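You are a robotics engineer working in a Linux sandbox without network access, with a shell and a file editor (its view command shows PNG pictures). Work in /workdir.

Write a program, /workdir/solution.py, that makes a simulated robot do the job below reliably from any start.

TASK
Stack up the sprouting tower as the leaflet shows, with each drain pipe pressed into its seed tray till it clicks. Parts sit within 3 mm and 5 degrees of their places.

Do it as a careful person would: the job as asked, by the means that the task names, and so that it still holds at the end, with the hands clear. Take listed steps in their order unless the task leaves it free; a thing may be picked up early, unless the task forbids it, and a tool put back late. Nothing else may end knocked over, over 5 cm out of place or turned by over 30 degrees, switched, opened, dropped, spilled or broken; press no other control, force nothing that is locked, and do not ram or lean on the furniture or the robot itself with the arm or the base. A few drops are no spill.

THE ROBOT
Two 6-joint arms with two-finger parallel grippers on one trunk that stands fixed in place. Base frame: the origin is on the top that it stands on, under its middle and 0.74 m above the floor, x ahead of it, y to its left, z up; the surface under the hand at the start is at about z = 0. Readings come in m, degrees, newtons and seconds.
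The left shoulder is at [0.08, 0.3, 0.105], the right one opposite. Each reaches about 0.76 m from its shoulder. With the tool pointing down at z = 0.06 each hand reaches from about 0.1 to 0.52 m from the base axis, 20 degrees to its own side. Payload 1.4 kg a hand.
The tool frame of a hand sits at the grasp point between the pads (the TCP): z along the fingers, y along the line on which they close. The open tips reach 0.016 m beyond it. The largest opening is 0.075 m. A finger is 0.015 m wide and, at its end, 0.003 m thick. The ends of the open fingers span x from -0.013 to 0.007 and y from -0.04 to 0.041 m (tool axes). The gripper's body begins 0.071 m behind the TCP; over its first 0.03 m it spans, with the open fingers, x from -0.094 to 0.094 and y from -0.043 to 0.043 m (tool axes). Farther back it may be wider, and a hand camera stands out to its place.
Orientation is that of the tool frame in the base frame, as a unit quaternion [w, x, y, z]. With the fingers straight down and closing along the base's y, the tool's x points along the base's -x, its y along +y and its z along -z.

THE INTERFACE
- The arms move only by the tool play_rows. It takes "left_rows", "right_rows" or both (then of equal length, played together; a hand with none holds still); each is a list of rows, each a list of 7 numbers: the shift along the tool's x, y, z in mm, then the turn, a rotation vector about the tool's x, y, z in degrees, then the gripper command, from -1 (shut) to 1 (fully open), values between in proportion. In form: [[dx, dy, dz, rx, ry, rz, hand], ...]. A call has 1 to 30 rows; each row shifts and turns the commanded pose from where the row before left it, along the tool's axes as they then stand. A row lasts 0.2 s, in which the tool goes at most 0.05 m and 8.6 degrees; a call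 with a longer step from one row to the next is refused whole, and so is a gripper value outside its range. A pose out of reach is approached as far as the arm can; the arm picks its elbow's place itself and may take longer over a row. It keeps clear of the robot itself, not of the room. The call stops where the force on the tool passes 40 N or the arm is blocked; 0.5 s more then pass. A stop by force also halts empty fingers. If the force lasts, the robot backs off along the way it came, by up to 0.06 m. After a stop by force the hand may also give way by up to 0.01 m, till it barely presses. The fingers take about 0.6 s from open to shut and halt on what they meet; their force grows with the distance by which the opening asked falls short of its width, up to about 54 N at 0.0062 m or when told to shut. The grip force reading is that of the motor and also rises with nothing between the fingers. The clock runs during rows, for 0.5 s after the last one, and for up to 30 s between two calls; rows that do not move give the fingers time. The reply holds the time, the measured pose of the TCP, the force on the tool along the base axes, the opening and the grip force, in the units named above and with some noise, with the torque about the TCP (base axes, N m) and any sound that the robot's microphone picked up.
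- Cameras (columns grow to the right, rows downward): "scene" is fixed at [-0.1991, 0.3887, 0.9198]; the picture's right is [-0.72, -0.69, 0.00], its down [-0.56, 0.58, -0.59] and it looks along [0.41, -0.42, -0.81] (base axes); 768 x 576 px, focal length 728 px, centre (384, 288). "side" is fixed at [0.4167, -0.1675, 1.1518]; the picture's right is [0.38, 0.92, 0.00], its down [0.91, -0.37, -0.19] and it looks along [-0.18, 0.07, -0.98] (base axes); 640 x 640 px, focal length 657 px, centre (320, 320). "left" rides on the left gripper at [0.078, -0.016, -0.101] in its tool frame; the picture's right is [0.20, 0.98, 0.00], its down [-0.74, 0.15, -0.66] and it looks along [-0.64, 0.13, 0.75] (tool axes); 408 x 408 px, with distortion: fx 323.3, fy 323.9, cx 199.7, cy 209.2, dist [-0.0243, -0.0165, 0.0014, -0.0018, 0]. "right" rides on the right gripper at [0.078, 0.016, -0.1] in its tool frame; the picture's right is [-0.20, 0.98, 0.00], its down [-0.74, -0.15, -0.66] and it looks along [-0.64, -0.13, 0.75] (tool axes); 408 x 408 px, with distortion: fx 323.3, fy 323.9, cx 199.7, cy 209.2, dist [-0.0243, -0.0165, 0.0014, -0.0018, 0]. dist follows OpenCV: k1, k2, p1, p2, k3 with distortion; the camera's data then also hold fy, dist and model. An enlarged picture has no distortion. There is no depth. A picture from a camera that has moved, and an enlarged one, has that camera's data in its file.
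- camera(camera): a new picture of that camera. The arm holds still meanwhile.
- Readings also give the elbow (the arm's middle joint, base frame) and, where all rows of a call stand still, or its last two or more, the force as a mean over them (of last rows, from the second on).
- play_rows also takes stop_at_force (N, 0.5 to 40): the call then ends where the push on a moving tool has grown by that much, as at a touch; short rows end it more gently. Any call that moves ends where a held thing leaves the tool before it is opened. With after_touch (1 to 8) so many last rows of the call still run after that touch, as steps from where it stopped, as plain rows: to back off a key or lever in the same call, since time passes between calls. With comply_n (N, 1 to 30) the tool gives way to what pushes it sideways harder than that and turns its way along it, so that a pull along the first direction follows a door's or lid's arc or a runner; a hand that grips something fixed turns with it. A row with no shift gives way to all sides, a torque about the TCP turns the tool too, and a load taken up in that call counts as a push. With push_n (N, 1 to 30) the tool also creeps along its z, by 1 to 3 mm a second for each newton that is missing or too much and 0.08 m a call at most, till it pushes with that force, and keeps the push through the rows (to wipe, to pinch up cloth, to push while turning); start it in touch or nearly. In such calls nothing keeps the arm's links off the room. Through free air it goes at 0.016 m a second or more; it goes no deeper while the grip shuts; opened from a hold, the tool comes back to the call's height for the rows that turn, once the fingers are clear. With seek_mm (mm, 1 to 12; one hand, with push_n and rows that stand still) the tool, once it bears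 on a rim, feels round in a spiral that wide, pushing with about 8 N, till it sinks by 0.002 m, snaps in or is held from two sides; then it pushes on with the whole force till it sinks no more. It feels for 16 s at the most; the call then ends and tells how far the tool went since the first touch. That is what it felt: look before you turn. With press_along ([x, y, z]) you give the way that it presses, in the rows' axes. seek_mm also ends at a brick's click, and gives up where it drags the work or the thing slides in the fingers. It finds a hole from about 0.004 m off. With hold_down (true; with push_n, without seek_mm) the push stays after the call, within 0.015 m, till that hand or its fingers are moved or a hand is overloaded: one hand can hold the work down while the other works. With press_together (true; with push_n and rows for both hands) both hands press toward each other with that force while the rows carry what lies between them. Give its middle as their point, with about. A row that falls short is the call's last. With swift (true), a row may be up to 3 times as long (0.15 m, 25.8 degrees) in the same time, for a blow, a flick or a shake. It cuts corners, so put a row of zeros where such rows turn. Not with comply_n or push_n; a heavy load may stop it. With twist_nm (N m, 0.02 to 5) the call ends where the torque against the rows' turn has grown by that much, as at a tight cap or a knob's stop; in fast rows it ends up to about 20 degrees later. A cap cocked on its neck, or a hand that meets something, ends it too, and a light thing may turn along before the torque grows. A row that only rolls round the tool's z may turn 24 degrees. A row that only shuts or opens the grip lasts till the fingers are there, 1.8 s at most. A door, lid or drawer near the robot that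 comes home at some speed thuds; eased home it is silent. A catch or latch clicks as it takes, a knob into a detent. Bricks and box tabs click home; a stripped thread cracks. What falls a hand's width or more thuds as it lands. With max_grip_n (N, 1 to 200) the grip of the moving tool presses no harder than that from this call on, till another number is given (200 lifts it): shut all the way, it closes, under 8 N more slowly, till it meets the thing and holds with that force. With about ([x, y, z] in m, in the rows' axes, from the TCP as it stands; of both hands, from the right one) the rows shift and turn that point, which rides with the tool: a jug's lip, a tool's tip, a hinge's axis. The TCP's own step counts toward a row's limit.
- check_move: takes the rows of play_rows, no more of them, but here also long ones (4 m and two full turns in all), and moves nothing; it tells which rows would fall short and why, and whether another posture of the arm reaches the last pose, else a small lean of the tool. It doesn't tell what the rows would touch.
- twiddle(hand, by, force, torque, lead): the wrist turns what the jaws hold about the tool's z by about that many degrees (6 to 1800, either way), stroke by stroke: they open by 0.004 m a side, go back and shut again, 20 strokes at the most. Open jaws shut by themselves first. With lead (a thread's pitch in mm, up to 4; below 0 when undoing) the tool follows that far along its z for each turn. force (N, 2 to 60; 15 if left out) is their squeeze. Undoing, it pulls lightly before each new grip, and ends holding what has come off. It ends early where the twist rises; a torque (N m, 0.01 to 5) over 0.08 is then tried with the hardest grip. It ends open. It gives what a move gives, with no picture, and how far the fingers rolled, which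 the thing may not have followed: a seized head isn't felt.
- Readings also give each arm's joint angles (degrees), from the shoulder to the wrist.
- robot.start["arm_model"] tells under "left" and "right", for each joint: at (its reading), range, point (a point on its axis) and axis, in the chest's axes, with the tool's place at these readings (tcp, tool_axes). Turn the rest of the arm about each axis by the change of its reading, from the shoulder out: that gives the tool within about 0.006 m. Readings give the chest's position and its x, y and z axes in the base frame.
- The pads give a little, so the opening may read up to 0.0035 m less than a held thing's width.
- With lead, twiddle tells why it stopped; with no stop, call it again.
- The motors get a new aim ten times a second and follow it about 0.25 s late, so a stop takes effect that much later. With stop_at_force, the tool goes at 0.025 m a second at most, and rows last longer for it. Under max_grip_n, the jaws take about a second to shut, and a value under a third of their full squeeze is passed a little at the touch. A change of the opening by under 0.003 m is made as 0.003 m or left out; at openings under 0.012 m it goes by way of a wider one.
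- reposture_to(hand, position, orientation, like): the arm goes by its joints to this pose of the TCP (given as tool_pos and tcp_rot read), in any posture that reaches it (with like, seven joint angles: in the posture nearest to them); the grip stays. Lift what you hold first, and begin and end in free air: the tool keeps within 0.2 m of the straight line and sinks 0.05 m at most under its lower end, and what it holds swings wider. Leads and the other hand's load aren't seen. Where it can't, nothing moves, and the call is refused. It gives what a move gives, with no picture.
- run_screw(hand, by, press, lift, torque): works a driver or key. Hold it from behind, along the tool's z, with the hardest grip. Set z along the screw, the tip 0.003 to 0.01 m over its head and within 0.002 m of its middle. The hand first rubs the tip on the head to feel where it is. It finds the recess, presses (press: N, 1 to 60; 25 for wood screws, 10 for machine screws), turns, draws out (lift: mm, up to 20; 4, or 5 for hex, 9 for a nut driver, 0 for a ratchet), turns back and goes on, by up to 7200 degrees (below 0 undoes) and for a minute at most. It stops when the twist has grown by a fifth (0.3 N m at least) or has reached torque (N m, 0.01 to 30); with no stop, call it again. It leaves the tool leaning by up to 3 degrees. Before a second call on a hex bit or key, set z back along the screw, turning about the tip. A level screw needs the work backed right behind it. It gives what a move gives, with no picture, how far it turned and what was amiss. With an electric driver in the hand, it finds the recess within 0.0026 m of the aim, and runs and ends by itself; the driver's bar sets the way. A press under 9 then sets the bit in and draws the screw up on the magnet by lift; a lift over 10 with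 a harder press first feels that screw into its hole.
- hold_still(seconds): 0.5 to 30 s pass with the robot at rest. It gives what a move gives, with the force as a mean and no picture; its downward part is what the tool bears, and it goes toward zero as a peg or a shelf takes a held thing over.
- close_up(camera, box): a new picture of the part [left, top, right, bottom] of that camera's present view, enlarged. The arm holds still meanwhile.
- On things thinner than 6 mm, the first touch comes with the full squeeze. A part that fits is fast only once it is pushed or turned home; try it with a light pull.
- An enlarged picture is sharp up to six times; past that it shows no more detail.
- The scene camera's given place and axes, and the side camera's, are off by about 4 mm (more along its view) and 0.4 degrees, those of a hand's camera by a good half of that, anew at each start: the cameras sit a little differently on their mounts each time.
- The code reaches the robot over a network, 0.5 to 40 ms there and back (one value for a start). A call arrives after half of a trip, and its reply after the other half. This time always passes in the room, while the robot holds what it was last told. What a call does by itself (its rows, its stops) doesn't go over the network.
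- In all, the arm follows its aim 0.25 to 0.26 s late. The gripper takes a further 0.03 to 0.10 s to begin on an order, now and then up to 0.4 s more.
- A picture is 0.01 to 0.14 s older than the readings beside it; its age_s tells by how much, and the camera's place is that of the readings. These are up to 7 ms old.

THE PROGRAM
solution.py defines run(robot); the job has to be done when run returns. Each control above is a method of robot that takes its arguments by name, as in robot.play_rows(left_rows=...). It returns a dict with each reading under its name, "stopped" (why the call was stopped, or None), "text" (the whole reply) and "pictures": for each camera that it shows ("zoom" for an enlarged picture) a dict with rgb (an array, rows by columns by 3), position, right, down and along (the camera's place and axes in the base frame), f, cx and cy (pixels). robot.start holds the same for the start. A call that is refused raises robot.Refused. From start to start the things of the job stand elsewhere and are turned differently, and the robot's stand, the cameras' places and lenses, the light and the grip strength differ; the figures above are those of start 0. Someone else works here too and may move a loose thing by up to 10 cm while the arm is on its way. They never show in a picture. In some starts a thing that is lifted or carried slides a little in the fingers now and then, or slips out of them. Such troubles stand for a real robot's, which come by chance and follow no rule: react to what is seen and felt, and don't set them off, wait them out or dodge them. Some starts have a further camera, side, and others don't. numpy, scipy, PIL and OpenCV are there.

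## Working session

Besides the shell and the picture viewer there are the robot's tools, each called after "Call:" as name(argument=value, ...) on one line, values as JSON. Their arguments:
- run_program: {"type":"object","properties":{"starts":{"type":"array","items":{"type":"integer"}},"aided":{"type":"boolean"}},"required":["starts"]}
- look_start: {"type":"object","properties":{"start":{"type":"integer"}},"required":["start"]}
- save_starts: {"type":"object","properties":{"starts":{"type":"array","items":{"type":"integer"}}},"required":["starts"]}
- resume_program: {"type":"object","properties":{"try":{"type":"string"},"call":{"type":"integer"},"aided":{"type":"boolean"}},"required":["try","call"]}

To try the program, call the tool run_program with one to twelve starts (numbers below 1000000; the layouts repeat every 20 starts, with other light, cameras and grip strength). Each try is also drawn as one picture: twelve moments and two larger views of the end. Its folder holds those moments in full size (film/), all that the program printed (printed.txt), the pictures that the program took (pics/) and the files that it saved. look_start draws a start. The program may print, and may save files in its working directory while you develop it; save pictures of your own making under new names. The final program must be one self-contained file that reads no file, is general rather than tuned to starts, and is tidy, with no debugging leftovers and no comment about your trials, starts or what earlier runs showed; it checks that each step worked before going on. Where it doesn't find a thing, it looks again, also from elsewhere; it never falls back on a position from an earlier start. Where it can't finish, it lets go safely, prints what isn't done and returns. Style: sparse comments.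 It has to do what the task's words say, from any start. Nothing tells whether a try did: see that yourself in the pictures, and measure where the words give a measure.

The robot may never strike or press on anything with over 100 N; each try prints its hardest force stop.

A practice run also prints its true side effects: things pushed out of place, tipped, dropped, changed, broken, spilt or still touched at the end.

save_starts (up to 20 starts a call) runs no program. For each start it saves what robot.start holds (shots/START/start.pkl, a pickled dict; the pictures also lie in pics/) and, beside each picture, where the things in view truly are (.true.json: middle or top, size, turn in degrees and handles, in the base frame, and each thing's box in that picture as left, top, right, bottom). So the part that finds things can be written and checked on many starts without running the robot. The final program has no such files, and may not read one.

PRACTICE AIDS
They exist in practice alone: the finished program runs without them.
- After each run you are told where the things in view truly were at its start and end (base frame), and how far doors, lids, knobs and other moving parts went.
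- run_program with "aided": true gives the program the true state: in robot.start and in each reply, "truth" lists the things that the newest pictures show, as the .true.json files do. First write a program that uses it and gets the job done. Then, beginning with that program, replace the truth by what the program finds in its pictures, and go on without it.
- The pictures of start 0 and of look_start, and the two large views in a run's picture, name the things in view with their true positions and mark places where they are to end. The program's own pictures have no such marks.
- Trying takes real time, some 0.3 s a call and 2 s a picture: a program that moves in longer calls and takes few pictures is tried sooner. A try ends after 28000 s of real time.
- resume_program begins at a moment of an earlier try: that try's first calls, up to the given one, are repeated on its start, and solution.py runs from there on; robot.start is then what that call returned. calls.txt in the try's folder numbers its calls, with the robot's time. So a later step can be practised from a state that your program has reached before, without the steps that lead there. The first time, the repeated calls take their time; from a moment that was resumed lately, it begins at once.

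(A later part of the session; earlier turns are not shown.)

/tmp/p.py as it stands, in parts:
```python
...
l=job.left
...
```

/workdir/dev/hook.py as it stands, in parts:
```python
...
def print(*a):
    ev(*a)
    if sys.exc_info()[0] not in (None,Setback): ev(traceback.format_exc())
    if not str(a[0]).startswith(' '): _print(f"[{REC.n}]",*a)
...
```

```bash
cd /workdir && cat src/h_job.py
```

```text
# ---------------------------------------------------------------- the job

STEPS = [TRAY, PIPE, MESH, BELL] * 3 + [LID]
FOOT, FLOOR, BOSS, PLUG = 0.008, 0.012, 0.0165, 0.007
WATCHING_ROOM = 0.31
OVER_THE_FINGERS = np.array([-0.48, 0, 0.88])  # where a hand's camera sees best
RIM_GLARE = 0.0007
HALF_HIDDEN = 0.48  # a fair score for a part that is on its way into its seat
DETOUR = 20.0  # the cost of putting a part down on its way
LEFT_HANDICAP = {TRAY: DETOUR, LID: DETOUR}  # at the tower the left arm is stretched far, and the right one watches badly
STIFFNESS = np.array([80.0, 80.0, 80.0, 10.0, 10.0, 10.0])


def seat_of(shape, base):
    """The height of a part's seat over the origin of the basin or tray that takes it, how far above the seat it
    first meets an edge, and how far above the seat the fingers let it go."""
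    if shape in (TRAY, LID):
        return base.shape.high - FOOT, FOOT, 0.0015
    return {PIPE: (BOSS - PLUG, PLUG, 0.0015), MESH: (FLOOR, TRAY.high - FLOOR, 0.003), BELL: (FLOOR, 0.021, 0.0095)}[shape]


def seated(shape, base):
    return body_at(shape, base.at(seat_of(shape, base)[0]), base.axis)


def offset_in(base, body):
    """A body's distance from another's axis, its height along it, and the angle between their axes."""
    p = apply(inv(base.T), body.origin)
    return math.hypot(p[0], p[1]), p[2], angle(base.axis, body.axis)


def glare(base, eye):
    """How much farther off a tray in the tower is than its glossy rim makes it look."""
    ray = base.middle - eye
    return unit(ray - base.axis * (ray @ base.axis)) * RIM_GLARE * (base.shape is TRAY)


def squared(held, hold):
    """A part's pose in the tool's frame, once the flat of the fingers has set it straight."""
    middle = [held.middle[0], hold.body.middle[1], held.middle[2]]
    axis = held.axis * ([0, 1, 0] if abs(hold.body.axis[1]) > 0.9 else [1, 0, 1])
    return body_at(held.shape, middle, axis, held.shape.middle[2])


def rest_posture(side, outward, radius, height, lean):
    yaw = outward if side == "left" else -outward
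    return inverse(side, pose(tool_axes(yaw, lean), arm_base(side) + heading(yaw) * radius + UP * height))[0]


class Job:
    def __init__(self, robot):
        self.room, self.link = Room(), Link(robot)
        self.left, self.right = self.arms = [Arm(self.link, "left"), Arm(self.link, "right")]
        self.cameras = [Camera(self.link, name) for name in ("scene", "side") if name in robot.start["pictures"]]
        self.rests = {arm: [rest_posture(arm.side, 35, 0.17, 0.19, 12)] for arm in self.arms}
        self.tried, self.unaccounted, self.rng = [], False, np.random.default_rng(0)
        self.between_arms, self.watched_along = np.eye(4), np.zeros(3)

    def other(self, arm):
        return self.left if arm is self.right else self.right

    @staticmethod
    def solids(arm, margin=0.0):
        return arm_solids(arm.side, arm.q, arm.opening, margin) + ([arm.held.moved(arm.T)] if arm.held else [])

    def surroundings(self, arm, leave_out=()):
        """The things that an arm must keep clear of, and the faces that they stand on."""
        room, shift = self.room, translation(arm.offset)
        things = [s.moved(shift) for s in room.fixtures + room.sockets + room.loose + room.tower if s not in leave_out]
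        return things, [s.moved(shift) for s in room.supports]

    def obstacles(self, arm):
        """All that is in an arm's way. Loose things may have been moved, so it keeps above their height everywhere."""
        things, supports = self.surroundings(arm)
        return Obstacles(things + supports + self.solids(self.other(arm), 0.005) + [CLUTTER])

    def try_travel(self, arm, goal):
        corners = find_path(arm.side, arm.q, goal, arm.opening, arm.held, self.obstacles(arm), self.rng)
        if corners is not None:
            arm.sweep(corners)
        return corners is not None

    def travel(self, arm, goal):
        if not self.try_travel(arm, goal):
            raise Setback(f"no free path for the {arm.side} arm")

    def visit(self, arm, goal):
        """Take an empty hand to a posture that it can do without, if there is ample room."""
        return self.obstacles(arm).clearance(arm_points(arm.side, goal, OPEN), 0.03) >= 0.03 and self.try_travel(arm, goal)

    def hover(self, arm, T, way, least, most):
        """Travel to a pose from which the tool can go straight in to T; an empty hand keeps that place well in view."""
        obstacles, things, options = self.obstacles(arm), Obstacles(self.surroundings(arm)[0]), []
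        backward = -T[:3, 2] / max(-T[:3, 2] @ way, 0.7) - way
        for lift, share in itertools.product(np.linspace(least, most, 5), (0,) if arm.held else (0, 0.5, 1)):
            above = within_reach(arm.side, shifted(T, (way + backward * share) * lift))
            if above is not None:
                q = inverse(arm.side, above)[0]
                room = obstacles.clearance(arm_points(arm.side, q, arm.opening, arm.held), 1.5 * TRAVEL_ROOM)
                cost = 0.15 * lift - room - min(room, 0.015)
                if not arm.held:
                    cost += 0.3 * max(np.linalg.norm(apply(inv(above), T[:3, 3])[:2] - [0.005, 0]) - 0.015, 0)
                    cost += 0.03 * things.hide(apply(above, arm.mount[:3, 3]), apply(T, [0, 0, 0.012]))
                options.append((cost, q))
        if not options:
            raise Setback("the way in is out of reach")
        self.travel(arm, min(options, key=lambda o: o[0])[1])

    def withdraw(self, arm, shift):
        arm.exit = None
        path = [within_reach(arm.side, T, 1.0) for T in line(arm.T, shifted(arm.T, shift), 0.008)]
        path = [inverse(arm.side, T)[0] for T in path if T is not None]
        if path:
            arm.follow(path)

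    def try_park(self, arm):
        return any(np.abs(arm.q - q).max() < 5 or self.try_travel(arm, q) for q in self.rests[arm])

    def park(self, arm):
        if not (self.try_park(arm) or self.try_park(self.other(arm)) and self.try_park(arm)):
            raise Setback(f"the {arm.side} arm can't get out of the way")

    # ---- looking

    def calibrate(self, arm):
        """Find where the hand's camera truly sits, from where it sees the fingertips."""
        rays = {}
        for outward in (12, 55, 75, 0, -68, -80, 35, 100):
            if not self.visit(arm, rest_posture(arm.side, outward, 0.19, 0.17, 5)):
                continue
            for s in {1, -1} - set(rays):
                tip = np.array([0.007, s * (arm.opening / 2 + 0.0016), 0.0155])
                view = arm.look(apply(arm.T, [tip]))
                uv = fingertip(view)
                if uv is not None:
                    ray = unit(view.ray(uv)) @ arm.T[:3, :3]
                    rays[s] = (np.eye(3) - np.outer(ray, ray), tip)
            if len(rays) == 2:
                eye = np.linalg.solve(sum(P for P, _ in rays.values()), sum(P @ tip for P, tip in rays.values()))
                if max(np.linalg.norm(P @ (eye - tip)) for P, tip in rays.values()) < 0.0004:
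                    arm.mount, arm.blind = pose(arm.mount[:3, :3], eye), 0.0004
                    return
                rays = {}

    def arms_in(self, camera):
        shift = translation(camera.offset - (self.left.offset + self.right.offset) / 2)
        return [s.moved(shift) for arm in self.arms for s in self.solids(arm)]

    def glance(self):
        """Bring the map up to date with the fixed cameras."""
        wanted = [BASIN] if any(arm.held for arm in self.arms) else COUNT
        for camera in self.cameras:
            view = self.room.view(camera, self.arms_in(camera))
            if camera is not self.cameras[0]:
                self.room.register(camera, view)
            self.room.forget_moved(camera, view)
            self.room.search(camera, view, wanted)

    def survey(self, wanted, enough, rounds=3):
        """Look for the wanted kinds of part from one place after another, till there is enough."""
        self.glance()
        if enough():
            return
        for arm in self.arms:
            self.park(arm)
        self.glance()
        looks = [(self.left, -35), (self.right, -40), (self.right, 15), (self.left, -65), (self.left, -8), (self.right, 50),
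                 (self.right, -12), (self.right, -70)]
        for radius, lean in ((0.17, 3), (0.33, 10), (0.1, -10))[:rounds]:
            for arm, outward in looks:
                if not enough() and not arm.held:
                    self.park(self.other(arm))
                    arm.set_opening(OPEN)
                    if self.visit(arm, rest_posture(arm.side, outward, radius, 0.17 if lean > 0 else 0.13, lean)):
                        view = self.room.view(arm, self.solids(self.other(arm)))
                        self.room.register(arm, view)
                        self.room.search(arm, view, wanted, 0.022)

    def vantage(self, point):
        """Take a hand to where its camera looks down on a point with nothing in the way; gives that arm."""
        options = []
        for arm in self.arms:
            self.park(arm)
            target, things = point + arm.offset, Obstacles(self.surroundings(arm)[0])
            for yaw, radius, height, lean in self.rng.uniform([-25, 0.1, 0.09, -15], [25, 0.45, 0.3, 35], (3000, 4)):
                yaw += bearing(target - arm_base(arm.side))
                T = pose(tool_axes(yaw, lean), arm_base(arm.side) + heading(yaw) * radius + UP * height)
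                (q, margin), eye = inverse(arm.side, T), apply(T, arm.mount[:3, 3])
                aside = angle(target - eye, T[:3, :3] @ OVER_THE_FINGERS)
                if margin > 4 and aside < 9:
                    cost = (aside / 7) ** 2 + (angle(eye - target, UP) / 20) ** 2 + (np.linalg.norm(eye - target) / 0.07 - 3.7) ** 2
                    options.append((cost + 8 * things.hide(eye, target) + self.rng.uniform(0, 1.5), arm, q))
        for _, arm, q in sorted(options, key=lambda o: o[0])[:30]:
            arm.set_opening(OPEN)
            if self.visit(arm, q):
                return arm
        raise Setback("no place from which to look")

    def examine(self, part):
        """Make a part out afresh, from near by."""
        arm = self.vantage(part.middle)
        view = self.room.view(arm, self.solids(self.other(arm)))
        self.room.register(arm, view, part.middle)
        self.room.loose.remove(part)
        self.room.search(arm, view, [part.shape], 0.022)

    def search_tower(self, due):
        """Look for missing parts in the tower and on it; True if the part that is due has fallen into its seat."""
        room, known = self.room, list(self.room.tower)
        self.glance()
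        room.tower = room.tower or known  # a fallen tray may hide the basin
        if not room.missing():
            return False
        arm = self.vantage(self.base().at(0.7 * self.base().shape.high))
        base = self.base().moved(translation(arm.offset if arm.tower_offset is None else arm.tower_offset))
        view = arm.look(hull(base, 0.035))
        outline = room.outline(base)
        base = base.moved(slide(view, outline))
        seen = refind(base, view, self.tower_at, outline[0].shape)
        base = seen if seen.score > 0.45 else base
        may_sit = due in (MESH, BELL) or due is PIPE and self.link.clicked
        if may_sit and due in room.missing() and colour_share(view, seated(due, base)) > 0.3:
            with contextlib.suppress(Setback):
                self.inspect(arm, due, base, [])
                return True
        for shape in room.missing():
            level = base.at(FLOOR + 0.01) if shape.small else seated(shape, base).middle
            hiders = [] if shape in (TRAY, LID) else [base] + room.contents(base)
            alike = [b for b in room.contents(base) if b.shape.colour == shape.colour]
            for spot in colour_spots(view, shape, open_mask(view, view.hiders + hiders[:1], level[2]), alike, level[2]):
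                if np.linalg.norm(spot - level) < TRAY.radius:
                    close = arm.look(hull(body_at(shape, spot, UP, shape.middle[2]), 0.014))
                    found = identify(close, shape, spot, hiders, 0.008)
                    if found.score > 0.55 and found.seen > 60 and colour_share(close, found) > (0.8 if shape in (TRAY, LID) else 0.3):
                        room.loose.append(found.moved(carrying(base, self.base())))
                        break
        return False

    def prepare(self):
        scene = self.cameras[0]
        self.room.find_furniture(scene.look(None, self.arms_in(scene)), scene.offset)
        area = np.array([(x, y, 0.02) for x in np.linspace(0.18, 0.52, 8) for y in np.linspace(-0.55, 0.33, 20)])
        for arm in self.arms:
            arm.sync()
            self.calibrate(arm)
            things, options = Obstacles(self.surroundings(arm)[0]), []
            for outward, (radius, lean, cost) in itertools.product((70, 90), ((0.22, 20, 0), (0.17, 12, 3), (0.38, 25, 6))):
                q = rest_posture(arm.side, outward, radius, 0.19, lean)
                hidden = np.min([s.first_hit(scene.T[:3, 3], area) for s in arm_solids(arm.side, q, OPEN)], 0) < 1
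                options.append((cost + outward / 20 + hidden.sum() - 3000 * things.clearance(arm_points(arm.side, q, OPEN), 0.05), q))
            self.rests[arm][:-1] = [q for _, q in sorted(options, key=lambda o: o[0])[:2]]
            self.park(arm)
        for camera in self.cameras:
            self.room.find_furniture(camera.look(None, self.arms_in(camera)), camera.offset)
        self.survey(COUNT, lambda: all(shape.small for shape in self.room.missing()), 1)
        return True

    # ---- choosing

    def base(self):
        return self.room.base()

    def tower_at(self, base):
        """The top of the tower but for its topmost basin or tray, given where that one is seen."""
        return self.room.contents(base) + self.room.tiers(base)[1:2]

    def placing(self, arm, held, opening, least=3.0):
        """The cost and the tool pose of putting a held part on its seat."""
        base = self.base().moved(translation(arm.offset))
        height, entry, release = seat_of(held.shape, base)
        if held.shape in (TRAY, LID) and np.linalg.norm((base.origin - arm_base(self.other(arm).side))[:2]) < WATCHING_ROOM:
            return np.inf, None
        things, supports = self.surroundings(arm, [b for b in self.room.tower if b.shape not in (BASIN, TRAY)])
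        seat = body_at(held.shape, base.at(height + release - 0.001), base.axis)
        lifts = (entry - release + 0.006, entry + 0.025)
        cost, T = best_pose(arm.side, held, seat, base.axis, lifts, opening, Obstacles(things), Obstacles(supports), least=least)
        if T is not None and held.shape is PIPE:
            lever = jacobian(arm.side, inverse(arm.side, T)[0], seat.origin)[2, 3:5] * 180 / math.pi
            cost += (np.linalg.norm(lever) / 0.025) ** 2
        return cost, T

    def picking(self, arm, part, hold, extra=(), least=3.0):
< truncated lines 285-606 >
...   seen = self.check_load(arm).moved(carrying(self.base().moved(translation(arm.offset)), base))
        view = spotter.look(np.vstack([hull(base, 0.04), hull(seen, 0.04)]))
        turn = slide(view, room.outline(base) + [seen])
        outline = room.outline(base.moved(turn))
        seen = refind(seen.moved(turn), view, outline[:1])
        base = refind(base.moved(turn), view, lambda b: [seen] + self.tower_at(b), outline[0].shape)
        seen, view = self.watch(spotter, arm, seen, base)
        views, ray = [view], base.middle - view.eye
        if base.shape is TRAY:
            views.append(spotter.look(np.vstack([hull(b, 0.004) for b in room.tiers(base)[1:]]), view.hiders))
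        tiers, support = max((fit_stack(room.tiers(base.moved(translation(ray * s))), views, lambda b: [seen] + room.contents(b))
                              for s in (0, -0.02, 0.02)), key=lambda r: r[1])
        if support < 30:
            raise Setback("the tower is not where it was")
        base = tiers[0]
        inward = tiers[-1].middle - base.at((tiers[-1].middle - base.origin) @ base.axis) - glare(base, view.eye)
        print("   stack", round(support), np.round(inward * 1e3, 1))
        depth = unit(ray - base.axis * (ray @ base.axis))
        inward = 1.25 * inward - 0.9 * depth * (inward @ depth)  # the fit understates it, and is unsure along the line of sight
        self.watched_along = depth
        return base, base.moved(translation(glare(base, view.eye) + unit(inward) * min(np.linalg.norm(inward), 0.0013)))

    def sight_seat(self, arm, base, first):
        """See the held part and the tray that takes it; gives that tray and the body to centre on."""
        shape, body = arm.held.shape, arm.held.moved(arm.T)
        views = [arm.look()]
        if first:
            outline = self.room.outline(base)
            base = base.moved(slide(views[0], outline, [body]))
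            base = refind(base, views[0], lambda b: [body] + self.tower_at(b), outline[0].shape)
        if shape.small:
            views.append(arm.look(np.vstack([hull(body, 0.006), hull(body_at(HUB, base.at(FLOOR), base.axis), 0.004)])))
        body = self.check_load(arm, views[-1], [base] + self.tower_at(base), 0.6 if first else HALF_HIDDEN)
        for used, shift, tilt in ((views[:1], 0.002, 1.5), (views, 0.0012, 1)):
            base = track(base, used, shift, tilt, lambda b: [body] + self.tower_at(b))
        if base.score < 0.45 or base.support < 10:
            raise Setback("the tower is not where it was")
        if shape is BELL:
            hub = body_at(HUB, base.at(FLOOR), base.axis)
            hub = track(hub, views[1:], leeway(0.0004, base.T[:3, :2] * 0.0012), 0.3, [base, body] + self.tower_at(base)[:1])
            if hub.score > 0.45:
                return base, body_at(TRAY, hub.at(HUB.high), base.axis, FLOOR + HUB.high)
        return base, base if shape.small else base.moved(translation(glare(base, views[0].eye)))

    def place(self, arm, T):
        shape, hold, spotter = arm.held.shape, arm.hold, self.other(arm)
        stacked, self.unaccounted = shape in (TRAY, LID), True
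        base = target = self.base().moved(translation(arm.offset))
        height, entry, release = seat_of(shape, base)
        level = release + 0.4 * max(entry - 0.01, 0)
        top = entry + 0.003 + 3.7 * shape.radius * (entry + 0.005 - level)
        clear, size = base.shape.high - height - release, 0.0006 if shape.small else 0.0007
        self.park(spotter)
        self.hover(arm, T, base.axis, clear + 0.025, clear + 0.05)
        if stacked:
            self.post(spotter, arm, T)
            offset = spotter.offset if spotter.tower_offset is None else spotter.tower_offset
            watched, mark = self.find_tower(spotter, arm, self.base().moved(translation(offset)))
            base = target = mark.moved(inv(self.between_arms))
        else:
            base, target = self.sight_seat(arm, base, True)
        if np.linalg.norm(base.origin - self.base().origin - arm.offset) > (0.04 if arm.tower_offset is None else 0.022):
            raise Setback("the tower is not where it was")
        arm.tower_offset = base.origin - self.base().origin
        arm.offset = arm.tower_offset.copy()
        arm.exit = base.axis * (clear + 0.035 + 0.015 * stacked)
        tolerance = leeway(size, base.axis * 0.0012)

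        def drift(fall):
            """How the tower seems to shift as the hand sinks, since the wrist's readings are askew."""
            return translation((base.axis - UP) * fall)

        def look(sunk=False, shift=np.eye(4)):
            nonlocal base, target
            if stacked:
                seen = self.check_load(arm, good=HALF_HIDDEN).moved(self.between_arms @ inv(shift))
                seen, view = self.watch(spotter, arm, seen, watched, sunk)
                if not sunk and track(watched, [view], 0.001, 0.3, [seen] + self.tower_at(watched)).score < 0.25:
                    raise Setback("the tower is not where it was")
                base = target = mark.moved(inv(self.between_arms))
            else:
                base, target = self.sight_seat(arm, base.moved(shift), False)
            aside, above, _ = offset_in(target, arm.held.moved(arm.T))
            print(f"   look {aside * 1e3:.1f} {(above - height) * 1e3:.1f} {_:.1f}")
            return aside, above - height

        def over_seat(gap):
            upright = carrying(arm.held.moved(T), body_at(shape, target.at(height + level), target.axis)) @ T
            return swung(arm.side, upright, arm.held.origin, target.axis * (gap - level))

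        def centre():
            arm.glide(over_seat(top), 0.004)
            for n in range(6):
                aside, above = look()
                askew = np.linalg.norm(arm.error(over_seat(top), arm.held.origin)[3:])
                if n == 5 or aside < 1.4 * size and abs(above - top) < 0.002 and askew < 1.7:
                    return aside < 0.002
                arm.settle(over_seat(top), arm.held.origin, tolerance, 1.0)

        def lower(gap):
            for n in range(3):
                shift = drift(offset_in(target, arm.held.moved(arm.T))[1] - height - gap)
                if not arm.creep(target.moved(shift).at(height + gap), -UP, arm.held.origin, tolerance, 1.0):
                    return False
                aside, above = look(gap < entry, shift)
                if above > gap + 0.003 or n == 2 or aside < (0.0013 if shape is BELL else 1.4 * size):
                    return above <= gap + 0.003 and aside < 0.003

        arm.glide(within_reach(arm.side, over_seat(top + 0.009), 1.0), 0.008)
        look()
        self.link.clicked, stages = False, np.linspace(top, release, 2 + int((top - release) / 0.015))[1:]
        for _ in range(3):
            centred, home = centre(), base.moved(drift(top))
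            if centred and all(lower(gap) for gap in stages):
                break
        else:
            raise Setback(f"the {shape.name} did not go down to its seat")
        if shape is PIPE and not self.press(arm, -base.axis) and look()[1] > 0.0007:
            raise Setback("the pipe did not click home")
        middle = home if shape is PIPE else base
        aside, above, _ = offset_in(middle, arm.held.moved(arm.T))
        if shape.small and aside > (0.0012 if shape is BELL else size):
            arm.creep(middle.at(above), -UP, arm.held.origin, tolerance, 1.0)
        arm.hold = arm.held = None
        arm.set_opening(hold.opening)
        self.withdraw(arm, arm.exit)
        if stacked:
            self.inspect(spotter, shape, watched, self.solids(arm, 0.008))
        else:
            self.inspect(arm, shape, base, [])

    def inspect(self, eye, shape, base, hiders):
        """Enter the part that was let go into the tower if it sits as it should, else among the loose ones."""
        height = seat_of(shape, base)[0]
        views = [eye.look(np.vstack([hull(base, 0.006), hull(seated(shape, base), 0.006)]), hiders)]
        for shift, tilt in [(leeway(0.0002, views[0].T[:3, :2] * 0.001), 0.15)] if hiders else [(0.004, 2), (0.001, 1)]:
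            base = track(base, views, shift, tilt, lambda b: [seated(shape, b)] + self.tower_at(b))
        if shape.small:
            views.append(eye.look(hull(seated(shape, base), 0.01)))
        others = [base] + self.tower_at(base)
        seen = track(seated(shape, base), views, 0.001, 2, others)
        if seen.score < 0.55:
            seen = likeliest([seen, track(track(seen, views, 0.004, 6, others), views, 0.001, 2, others)])
        aside, above, lean = offset_in(base, seen)
        print(f"   inspect {shape.name} {seen.score:.2f} {aside * 1e3:.1f} {(above - height) * 1e3:.1f} {lean:.1f}")
        if seen.score > 0.45 and aside < 0.004 and abs(above - height) < 0.0025 and lean < (4 if shape.small else 2.8):
            self.room.tower.append(seated(shape, self.base()))
            self.unaccounted = False
            return
        if seen.score > 0.45:
            self.room.loose.append(seen.moved(carrying(base, self.base())))
        raise Setback(f"the {shape.name} does not sit right")

    def press(self, arm, way):
        """Push straight along the way, harder and harder, by aiming each soft joint past where it stands."""
        start, point = arm.q, apply(arm.T, arm.held.origin)
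        for force in range(4, 37, 4):
            if not self.link.clicked:
                torque = jacobian(arm.side, arm.q, point)[:3].T @ way * force * 180 / math.pi
                lead = np.degrees(torque / STIFFNESS) + arm.slip().mean(0) + STICTION * [0, 1, 0, 0, 0, 0]
                arm.play([forward(arm.side, start + lead)[0]] * 3)
                print("   press", force, np.round((apply(arm.T, arm.held.origin) - point) * 1e3, 1), self.link.clicked)
        arm.relax()
        return self.link.clicked

    def resting_place(self, arm):
        """A free spot from which the held part will be easy to take, in whichever way it can rest there."""
        shape, rng, options = arm.held.shape, self.rng, []
        things, supports = map(Obstacles, self.surroundings(arm))
        costs = self.ways(shape) if self.room.tower else {}
        taller = [seated(TRAY, self.base())] if costs and shape.small else []
        axes, gap = resting_axes(shape)[2:] + [UP] * 12 + [-UP] * 4 * shape.small, 0.003
        for _ in range(3000):
            gap += 1e-5 * (not options)  # the fingers may reach lower than the part
            point, axis = rng.uniform([0.14, -0.55, 0.0], [0.46, 0.33, 0.0]), rng.choice(axes)
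            foot = np.array([[*(point + heading(a) * (shape.radius + 0.012) + arm.offset + UP * 0.009), 0] for a in range(0, 360, 30)])
            heights = [supports.clearance(foot[k:k + 1], 1) for k in range(len(foot))]
            room = things.clearance(np.vstack([foot, foot.mean(0)]), 0.04)
            if np.ptp(heights) > 0.001 or room < (0.025 if shape.small else 0.008):
                continue
            body = self.room.grounded(body_at(shape, point + UP * (0.005 + shape.middle[2]), axis, shape.middle[2]), point + UP)
            above = body.moved(translation(arm.offset + UP * gap))
            cost, T = best_pose(arm.side, arm.held, above, UP, (0.016, 0.05), arm.hold.opening, things, supports)
            if T is not None:
                onward = self.easiest(body, costs, DETOUR, taller)[0]
                spare = things.clearance(arm_points(arm.side, inverse(arm.side, T)[0], arm.hold.opening), 0.025)
                cost += 8 * ((abs(axis[2]) > 0.9) == (shape is PIPE)) + 20 * np.linalg.norm(point - [0.28, -0.05, 0.0])
                options.append((cost - 50 * room - 600 * spare + 2 * onward, onward < DETOUR and spare > 0.015, T, body))
                if sum(o[1] for o in options) > 11 or len(options) > 80:
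                    break
        if not options:
            raise Setback(f"no place to put the {shape.name} down")
        return min(options, key=lambda o: o[0])[2:]

    def set_down(self, arm):
        T, body = self.resting_place(arm)
        opening = arm.hold.opening
        self.park(self.other(arm))
        self.hover(arm, T, UP, 0.04, 0.085)
        arm.exit = UP * 0.07
        arm.glide(shifted(T, UP * 0.008), 0.008)
        arm.glide(shifted(T, -UP * 0.008), 0.003, False)
        arm.hold = arm.held = None
        arm.set_opening(opening)
        self.room.loose.append(body)
        self.withdraw(arm, arm.exit)

    # ---- the steps

    def laden(self):
        return next((arm for arm in self.arms if arm.held), None)

    def back_off(self):
        for arm in self.arms:
            if arm.held is not None and arm.opening < (0.001 if arm.held.shape is TRAY else 0.004):
                arm.hold, arm.held, self.unaccounted = None, None, True
            if arm.exit is not None:
                self.withdraw(arm, arm.exit)

    def persist(self, step, attempts):
        """Try a step till it says that it is done."""
        for _ in range(attempts):
            try:
                self.back_off()
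                if step():
                    return True
            except Exception as trouble:
                print(f"{type(trouble).__name__}: {trouble}")
        return False

    def advance(self, shape):
        """One go at adding a part of this kind to the tower."""
        arm = self.laden()
        if arm or not self.room.tower:
            self.survey([BASIN], lambda: self.room.tower)
        if not arm:
            if self.unaccounted and self.search_tower(shape):
                return True
            if shape is TRAY and len(self.tried) < 4:  # a part that is not on the map might get hemmed in
                self.survey(COUNT, lambda: not self.room.missing(), 1)
            self.survey([shape], lambda: self.room.parts(shape))
            arm = self.fetch(*(self.in_the_way(shape) or self.choose(shape)))
        arm.goes += 1
        wanted = arm.held.shape is shape and arm.goes <= 3
        if wanted and arm.hold.use == "pass":
            arm = self.hand_over(arm)
        relay = shape in LEFT_HANDICAP and arm is self.left and arm.goes == 1 and len(self.tried) < 4
        if wanted and arm.hold.use == "place" and not relay:
            arm.offset = arm.offset if arm.tower_offset is None else arm.tower_offset.copy()
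            T = self.placing(arm, arm.held, arm.hold.opening, 1.2)[1]
            if T is not None:
                self.place(arm, T)
                return True
        self.set_down(arm)

    def add(self, shape):
        self.tried = []
        return self.persist(lambda: self.advance(shape), 16)

    def leave(self):
        if self.laden():
            self.set_down(self.laden())
        for arm in self.arms:
            self.park(arm)
        return True


def run(robot):
    job = Job(robot)
    job.persist(job.prepare, 3)
    for n, shape in enumerate(STEPS):
        if not job.add(shape):
            print("Not done: " + ", ".join(s.name for s in STEPS[n:]))
            break
    job.persist(job.leave, 4)
```

```bash
cd /workdir && sed -n 283,610p src/h_job.py
```

```text
    def picking(self, arm, part, hold, extra=(), least=3.0):
        """The cost and the tool pose of taking a part; there may be extra things in the way."""
        body = part.moved(translation(arm.offset))
        things, supports = self.surroundings(arm, [part])
        things += [b.moved(translation(arm.offset)) for b in extra]
        lifts = (0.012 if part.middle[2] > 0.05 else min(0.02, 1.3 * part.extent), 0.035, 0.05)
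        return best_pose(arm.side, hold.body, body, way_out(body), lifts, hold.opening, Obstacles(things), Obstacles(supports),
                         least=least, eye=arm.mount[:3, 3] if part.shape.small else None)

    def ways(self, shape):
        """For each arm and hold, what it costs to get a part that is taken so on to its seat."""
        direct = {(arm, hold): self.placing(arm, hold.body, hold.opening)[0] + LEFT_HANDICAP.get(shape, 3) * (arm is self.left)
                  for arm in self.arms for hold in HOLDS[shape] if hold.use == "place"}
        costs = {}
        for arm in self.arms:
            passed_on = 3 + min(cost + h.cost for (a, h), cost in direct.items() if a is not arm)
            for hold in HOLDS[shape]:
                onward = passed_on if hold.use == "pass" else direct.get((arm, hold), DETOUR)
                costs[arm, hold] = hold.cost + min(onward, DETOUR)
        return costs

    def easiest(self, part, costs, limit=np.inf, extra=()):
        """The cost, arm and hold of the best way to take a part; no arm if there is none under the limit."""
        best = (limit, None, None)
        for (arm, hold), cost in sorted(costs.items(), key=lambda c: c[1]):
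            cost += sum(1 + 1 * (a is arm) + 2 * (a is arm and h is hold) for p, a, h in self.tried if Room.overlap(p, part))
            if cost < best[0]:
                best = min(best, (cost + self.picking(arm, part, hold, extra)[0], arm, hold), key=lambda b: b[0])
        return best

    def astray(self):
        return [b for b in self.room.loose if offset_in(self.base(), b)[0] < BASIN.radius]

    def hemmed_in(self, part):
        """Would a small part be hard to get at once the tower has grown?"""
        near = part.shape.small and offset_in(self.base(), part)[0] < 0.2 and sum(Room.overlap(t[0], part) for t in self.tried) < 3
        return near and self.easiest(part, self.ways(part.shape), DETOUR, [seated(TRAY, self.base())])[1] is None

    def in_the_way(self, shape):
        """A part that must be moved away before this step, and the arm and hold for that."""
        astray = self.astray()
        for part in self.room.loose:
            if part.shape is not shape and (part in astray if astray else shape is TRAY and self.hemmed_in(part)):
                _, arm, hold = self.easiest(part, {(arm, hold): hold.cost for arm in self.arms for hold in HOLDS[part.shape]})
                if arm is not None:
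                    return part, arm, hold

    def choose(self, shape):
        """The part, arm and hold for this step. Parts that would be harder to get later go first."""
        costs, options = self.ways(shape), []
        parts = [b for b in self.astray() if b.shape is shape] or self.room.parts(shape)
        for part in parts:
            cost, arm, hold = self.easiest(part, costs)
            if shape is TRAY:
                cost -= 15 * np.linalg.norm(part.origin - arm_base("right"))
            else:
                cost += 40 * min(offset_in(self.base(), part)[0], 0.2)
            options.append((cost, part, arm, hold))
        cost, *choice = min(options, key=lambda o: o[0], default=(np.inf,))
        if cost == np.inf:
            for part in parts or [b for b in self.room.loose if (b.shape.colour, b.shape.small) == (shape.colour, shape.small)]:
                self.examine(part)
            raise Setback(f"no way to get at a {shape.name}")
        return choice

    # ---- taking

    def sight(self, arm, expected, others, hiders=()):
        """A first look at a part that should be near where it is expected."""
        shape = expected.shape
        if not shape.small:
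            view = arm.look(hull(expected, 0.025), hiders)
            seen = refind(expected, view, others)
            if seen.score < 0.55:
                view = arm.look(hull(expected, 0.05), hiders)
                seen = max(seen, refind(expected.moved(slide(view, [expected])), view, others), key=lambda b: b.score)
            return seen if seen.score > 0.45 and seen.support > 15 else None
        view = arm.look(hull(expected, 0.03), hiders)
        large = [b for b in others if not b.shape.small]
        spots = colour_spots(view, shape, open_mask(view, view.hiders + large, expected.middle[2]), [], expected.middle[2])
        spots.sort(key=lambda p: np.linalg.norm(p - expected.middle))
        for spot, reach in [(p, 0.014) for p in spots[:1]] + [(expected.middle, 1)] + [(p, 0.03) for p in spots[:2]]:
            if np.linalg.norm(spot - expected.middle) < reach:
                close = arm.look(hull(body_at(shape, spot, UP, shape.middle[2]), 0.011), hiders)
                guesses = [fit(expected.moved(translation(spot - expected.middle)), [close], 0.005, 6, around) for around in (large, others)]
                guesses.append(identify(close, shape, spot, large, 0.006))
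                seen = likeliest(max((track(b, [close], 0.001, 2, around) for b in guesses), key=lambda b: b.score) for around in (large, others))
                if seen.score > (0.53 if shape is BELL else 0.58) and seen.seen > 80:
                    return seen

    def close_in(self, arm, seen, T, hold, way, others, hiders=()):
        """Go in to the tool pose T at a part, correcting by sight on the way, and shut the fingers."""
        small = seen.shape.small
        size = {PIPE: 0.0007, BELL: 0.001}.get(seen.shape, 0.0015)
        outside, tip = 0.02 if small else 0.024, np.array([0, 0, 0.012])
        for lift in (outside + 0.012, outside, 0, 0, 0):
            goal = shifted(T, way * lift)
            goal = within_reach(arm.side, goal, 1.0) if lift > outside else goal
            if goal is None:
                continue
            arm.exit = way * (0.07 - lift)
            tolerance = leeway(size, way * size * (2.5 if lift else 0.8), T[:3, 1] * (0.0007 if lift else 0.002))
            if np.linalg.norm(goal[:3, 3] - arm.T[:3, 3]) > 0.004:
                arm.glide(goal, 0.008 if lift else 0.004, lift > 0)
            if lift <= outside:
                arm.settle(goal, tip, tolerance, 1.8)
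            now = track(seen, [arm.look(hull(seen, 0.006), hiders)], 0.003 if lift else 0.0015, 3 if lift else 2, others)
            if not lift and now.seen < 40:
                now = seen
            if now.score < 0.4 or np.linalg.norm(now.middle - seen.middle) > (0.012 if lift else 0.005 if small else 0.008):
                raise Setback(f"the {seen.shape.name} is not where it was")
            T, seen = carrying(seen, now) @ T, now
            miss = np.linalg.norm(gauge(tolerance) @ arm.error(T, tip)[:3])
            if not lift and miss < 1.6:
                break
        else:
            if miss > 3:
                raise Setback(f"the fingers did not get round the {seen.shape.name}")
        before = arm.T
        arm.set_opening(0)
        least = 0.005 if hold.use == "shift" else max(hold.width - 0.0042, 0.001)
        if not least < arm.opening < hold.width + (0.003 if small else 0.004):
            arm.set_opening(hold.opening)
            raise Setback(f"the fingers missed the {seen.shape.name}")
        arm.hold, arm.held, arm.goes = hold, squared(seen.moved(inv(before)), hold), 0

    def check_load(self, arm, view=None, others=(), good=0.6):
        """See how the held part lies in the fingers now; it can only have slid or swung between them."""
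        body, R = arm.held.moved(arm.T), arm.T[:3, :3]
        view = view or arm.look(hull(body, 0.012))

        def within(start, shift, tilt):
            return track(start, [view], R * [shift, 0.0006, shift], R * [1.0, tilt, 1.0], others)

        seen = within(body, 0.001, 2)
        if seen.score < good:
            wider = max((within(within(body, s, t), 0.001, 2) for s, t in ((0.003, 7), (0.006, 16))), key=lambda b: b.score)
            seen = wider if wider.score > seen.score + 0.05 else seen
        if seen.score < 0.4:
            raise Setback(f"the {body.shape.name} can't be seen in the fingers")
        arm.held = seen.moved(inv(arm.T))
        return seen

    def anchor(self, arm, seen):
        """Map the things close to a small part by the same camera, for the room between them counts."""
        room = self.room
        sockets = sorted((b for b in room.sockets if not Room.overlap(b, seen.moved(translation(-arm.offset)))),
                         key=lambda b: np.linalg.norm(b.middle + arm.offset - seen.middle))
        for thing in room.tower[:1] + sockets[:1] + room.loose:
            body = thing.moved(translation(arm.offset))
            if body.distance(seen.middle[None])[0] > 0.028:
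                continue
            others = [b.moved(translation(arm.offset)) for b in room.tower + room.loose if b is not thing] + [seen]
            view, spread = arm.look(hull(body, 0.012)), (-0.007, 0, 0.007) if thing.shape is SOCKET else (0,)
            now = likeliest(track(body.moved(translation([x, y, 0])), [view], leeway(0.0008, np.eye(3)[:, :2] * 0.003), 1.5, others)
                            for x in spread for y in spread)
            now = track(now, [view], 0.001, 1, others)
            shift = (now.middle - body.middle) * [1, 1, 0]
            if now.score < (0.42 if thing.shape is SOCKET else 0.5) or now.support < 15:
                continue
            if thing.shape is BASIN:
                arm.offset = arm.offset + shift
            elif thing.shape is SOCKET:
                room.sockets = [b.moved(translation(shift)) for b in room.sockets]
            else:
                room.loose[room.loose.index(thing)] = thing.moved(translation(shift))

    def fetch(self, part, arm, hold):
        shape, room = part.shape, self.room
        self.tried.append((part, arm, hold))
        self.park(self.other(arm))
        arm.set_opening(max(hold.opening, 0.04))
        self.hover(arm, self.picking(arm, part, hold)[1], way_out(part), 0.045, 0.09)
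        room.register(arm, room.view(arm, []), part.middle)
        room.loose.remove(part)
        others = [b.moved(translation(arm.offset)) for b in room.loose + room.tower]
        seen = self.sight(arm, part.moved(translation(arm.offset)), others)
        if seen is None:
            raise Setback(f"the {shape.name} has gone from its place")
        arm.offset[2] = np.clip(seen.middle[2] - part.middle[2], -0.012, 0.012)
        found = seen.moved(translation(-arm.offset))
        twin = next((b for b in room.parts(shape) if Room.overlap(b, found, 0.005)), None)
        if twin and np.linalg.norm(twin.middle - found.middle) < np.linalg.norm(part.middle - found.middle):
            room.loose[room.loose.index(twin)], part = part, twin
        if np.linalg.norm(found.middle - part.middle) < 0.015 and angle(found.axis, part.axis) < 20:
            arm.offset = seen.middle - part.middle
        if shape.small:
            self.anchor(arm, seen)
        found = seen.moved(translation(-arm.offset))
        room.loose.append(found)
        T = self.picking(arm, found, hold, least=1.5)[1]
        if T is None:
            raise Setback(f"the {shape.name} lies otherwise than thought")
        if np.linalg.norm(rotvec(T[:3, :3] @ arm.T[:3, :3].T)) > 25:
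            self.hover(arm, T, way_out(found), 0.045, 0.09)
            seen = self.sight(arm, seen, others) or seen
            T = carrying(found.moved(translation(arm.offset)), seen) @ T
        arm.set_opening(hold.opening)
        others = [b.moved(translation(arm.offset)) for b in room.loose + room.tower if b is not found]
        self.close_in(arm, seen, T, hold, way_out(seen), others)
        room.loose.remove(found)
        self.withdraw(arm, way_out(seen) * 0.07)
        self.check_load(arm)
        return arm

    def meeting(self, giver, taker):
        """Poses in mid air at which the taker can get the part from the giver."""
        shape, rng, options = giver.held.shape, self.rng, []
        holds = [(h.cost + self.placing(taker, h.body, h.opening)[0], h) for h in HOLDS[shape] if h.use == "place"]
        holds = [h for h in sorted(holds, key=lambda h: h[0])[:6] if h[0] < np.inf]
        around = [Obstacles(self.surroundings(arm)[0] + [CLUTTER]) for arm in (giver, taker)]
        toward, nothing = bearing(arm_base(taker.side) - arm_base(giver.side)), Obstacles([])
        for n in range(400):
            if len(options) > 12 or options and n > 120:
                break
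            point = rng.uniform([0.2, -0.06, 0.11], [0.4, 0.14, 0.22])
            rise = math.radians(rng.uniform(0, 80))
            axis = heading(toward + rng.uniform(-70, 70)) * math.cos(rise) + UP * math.sin(rise)
            body = body_at(shape, point, axis)
            giving, G = best_pose(giver.side, giver.held, body, UP, (0.005,), OPEN / 2, around[0], nothing, 20)
            if G is None:
                continue
            q = inverse(giver.side, G)[0]
            if around[0].clearance(arm_points(giver.side, q, OPEN / 2), 0.02) < 0.02:
                continue
            partner = Obstacles(arm_solids(giver.side, q, giver.opening, 0.001))
            for cost, hold in holds:
                taking, T = best_pose(taker.side, hold.body, body, axis, (0.05, 0.02), hold.opening, partner, nothing, 15)
                if T is not None and around[1].clearance(arm_points(taker.side, inverse(taker.side, T)[0], hold.opening), 0.02) >= 0.02:
                    upward = (T @ taker.mount)[2, 2]
                    options.append((cost + giving + taking + 2 * max(upward + 0.3, 0), q, hold, inv(G) @ T))
        return min(options, key=lambda o: o[0])[1:] if options else None

    def hand_over(self, giver):
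        """Pass the part on if there is a way; gives the arm that has it then."""
        taker, planned = self.other(giver), giver.held
        meeting = self.meeting(giver, taker)
        if meeting is None:
            return giver
        q, hold, relative = meeting
        self.park(taker)
        self.travel(giver, q)
        giver.relax()
        body = self.check_load(giver)
        T = carrying(planned.moved(giver.T), body) @ giver.T @ relative
        taker.set_opening(0.045)
        self.hover(taker, T, body.axis, 0.055, 0.08)
        for seen in scan(taker.look(hull(body, 0.03)), body, 0.04)[:3]:
            hiders = hand_solids(carrying(body, seen) @ giver.T, giver.opening, 0.001)
            view = taker.look(hull(seen, 0.008), hiders)
            seen = track(ranged(seen, view, (0, -0.06, 0.06, -0.12, 0.12), 0.002, 4), [view], 0.001, 2)
            if seen.score > 0.55:
                break
        else:
            raise Setback(f"the {body.shape.name} can't be seen in the other hand")
        taker.set_opening(hold.opening)
        self.close_in(taker, seen, carrying(body, seen) @ T, hold, seen.axis, [], hiders)
        giver.hold = giver.held = None
        giver.set_opening(body.shape.radius * 2 + 0.018)
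        self.withdraw(taker, seen.axis * 0.06)
        self.check_load(taker)
        return taker

    # ---- putting

    def posts(self, spotter, busy):
        """Postures, the best first, from which the free arm's camera has a clear and fresh view of the top of the tower."""
        base, options = self.base().moved(translation(spotter.offset)), []
        target = base.at(base.shape.high + 0.01)
        rims = np.array([target + heading(a) * 0.06 + UP * z for a in range(0, 360, 20) for z in (0.05 - target[2], -0.012, 0.045)])
        obstacles = Obstacles(self.obstacles(spotter).solids + busy)
        lens, sight = spotter.mount[:3, 3] - WRIST_IN_TOOL, spotter.mount[:3, :3] @ unit([0, 1.2 * target[2] - 0.31, 1.0])
        for azimuth, radius, z, roll in self.rng.uniform([-140, 0.12, 0.08, -80], [140, 0.7, 0.3, 80], (6000, 4)):
            eye = wrist = arm_base(spotter.side) + heading(azimuth) * radius ** 2 + UP * (target[2] + z)
            if not 0.2 < np.linalg.norm(target - wrist) < 0.44:
                continue
            for _ in range(3):
                rise = 90 - angle(eye - target, UP)
                R = rot(target - eye, roll) @ tool_axes(bearing(target - eye), 65 - rise)
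                R = turn_onto(R @ sight, target - eye) @ R
                eye = wrist + R @ lens
            S, distance = pose(R, wrist - R @ WRIST_IN_TOOL), np.linalg.norm(target - eye)
            q, margin = inverse(spotter.side, S)
            if margin > 4 and abs(q[4]) < 75 and 12 < rise < 52 and distance > 0.19:
                balls = arm_points(spotter.side, q, OPEN)
                room = min(own_clearance(spotter.side, q, balls) + 0.01, obstacles.clearance(balls, 0.04))
                if room > 0.024:
                    view = View(spotter.camera.lens, S @ spotter.mount)
                    hidden = np.min([s.first_hit(view.eye, rims) for s in busy + hand_solids(S, OPEN)], 0) < 1
                    hidden |= ~view.inside(view.project(rims), 8)
                    cost = 4 * hidden.mean() + 3 * distance + ((rise - 30) / 22) ** 2 + (q[4] / 150) ** 2 - 20 * room
                    options.append((cost + (heading(bearing(target - eye)) @ self.watched_along) ** 2, q))
                    if len(options) > 50:
                        break
        return [q for _, q in sorted(options, key=lambda o: o[0])]

    def post(self, spotter, arm, T):
        spotter.set_opening(OPEN)
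        for q in self.posts(spotter, self.solids(arm)[:-1] + arm_solids(arm.side, inverse(arm.side, T)[0], arm.opening))[:4]:
            if self.try_travel(spotter, q):
                return spotter.relax()
        raise Setback("no place from which to watch the tower")

    def watch(self, spotter, arm, seen, base, sunk=False):
        """A picture from the side of the part over the tower, which shows how the two arms' readings differ."""
        hiders = [s.moved(carrying(arm.held.moved(arm.T), seen)) for s in arm_solids(arm.side, arm.q, arm.opening, 0.002)]
        view = spotter.look(np.vstack([hull(base, 0.004), hull(seen, 0.008)]), hiders)
        if sunk:  # with its foot hidden, only its sideways place shows well
            across = unit(np.cross(base.axis, seen.middle - view.eye))
            now = track(seen, [view], leeway(0.0005, across * 0.001), 0.4, [base])
            print(f"   sunk {now.score:.2f} {(now.middle - seen.middle) @ across * 1e3:.1f}")
            seen = seen.moved(translation(across * ((now.middle - seen.middle) @ across) * (now.score > 0.45)))
        else:
            seen = ranged(fit(seen, [view], 0.003, 2, [base]), view, (0, -0.013, 0.013), 0.001, 1, [base])
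            if seen.score < 0.45:
                raise Setback(f"the {seen.shape.name} can't be seen over the tower")
        self.between_arms = carrying(arm.held.moved(arm.T), seen)
        return seen, view

    def find_tower(self, spotter, arm, base):
        """See the tower from the side: gives its top tier, and that tier moved a little toward the basin's axis."""
        room = self.room
        seen = self.check_load(arm).moved(carrying(self.base().moved(translation(arm.offset)), base))
        view = spotter.look(np.vstack([hull(base, 0.04), hull(seen, 0.04)]))
        turn = slide(view, room.outline(base) + [seen])
        outline = room.outline(base.moved(turn))
        seen = refind(seen.moved(turn), view, outline[:1])
```

```bash
cd /workdir && python3 - <<'E'
import glob,os,cv2,numpy as np
d='runs/031_start240'
files=sorted(glob.glob(d+'/pics/*_zoom.png'),key=lambda f:int(os.path.basename(f).split('_')[0]))
print(len(files))
sel=files[-130::4][:32]
ims=[]
for f in sel:
    im=cv2.resize(cv2.imread(f),(200,200),interpolation=cv2.INTER_AREA);cv2.putText(im,os.path.basename(f)[:-9],(4,14),0,0.5,(0,255,255),1);ims.append(im)
while len(ims)%8: ims.append(ims[0]*0)
cv2.imwrite('/tmp/m.png',np.vstack([np.hstack(ims[i:i+8]) for i in range(0,len(ims),8)]))
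E
```

```text
389
```

View /tmp/m.png

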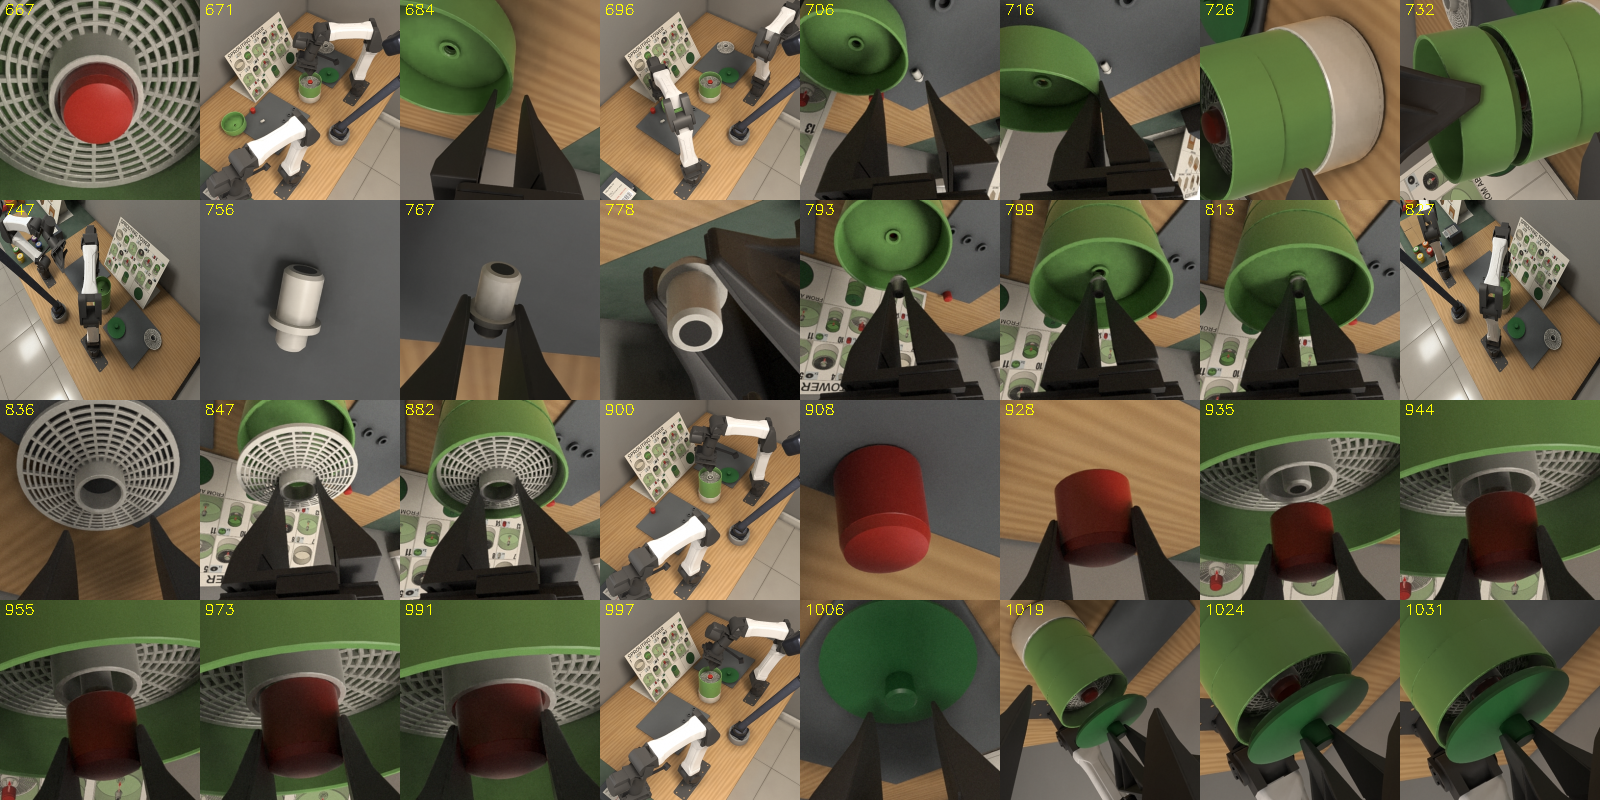

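```bash
cd /workdir && python3 - <<'E'
import glob,os,cv2,numpy as np
d='runs/031_start232'
calls=[l.split() for l in open(d+'/calls.txt')]
cu=[c for c in calls if 'close_up' in c[-1]]
files=sorted(glob.glob(d+'/pics/*_zoom.png'),key=lambda f:int(os.path.basename(f).split('_')[0]))
print(len(cu),len(files))
F=list(zip(cu[len(cu)-len(files):],files))
sel=[(c,f) for c,f in F if 700<float(c[1])<1150]
print(len(sel))
ims=[]
for c,f in sel[::2][:72]:
    im=cv2.resize(cv2.imread(f),(170,170),interpolation=cv2.INTER_AREA);cv2.putText(im,c[0]+' '+c[1],(4,14),0,0.5,(0,255,255),1);ims.append(im)
while len(ims)%9: ims.append(ims[0]*0)
cv2.imwrite('/tmp/m.png',np.vstack([np.hstack(ims[i:i+9]) for i in range(0,len(ims),9)]))
E
```

```text
895 895
104
```

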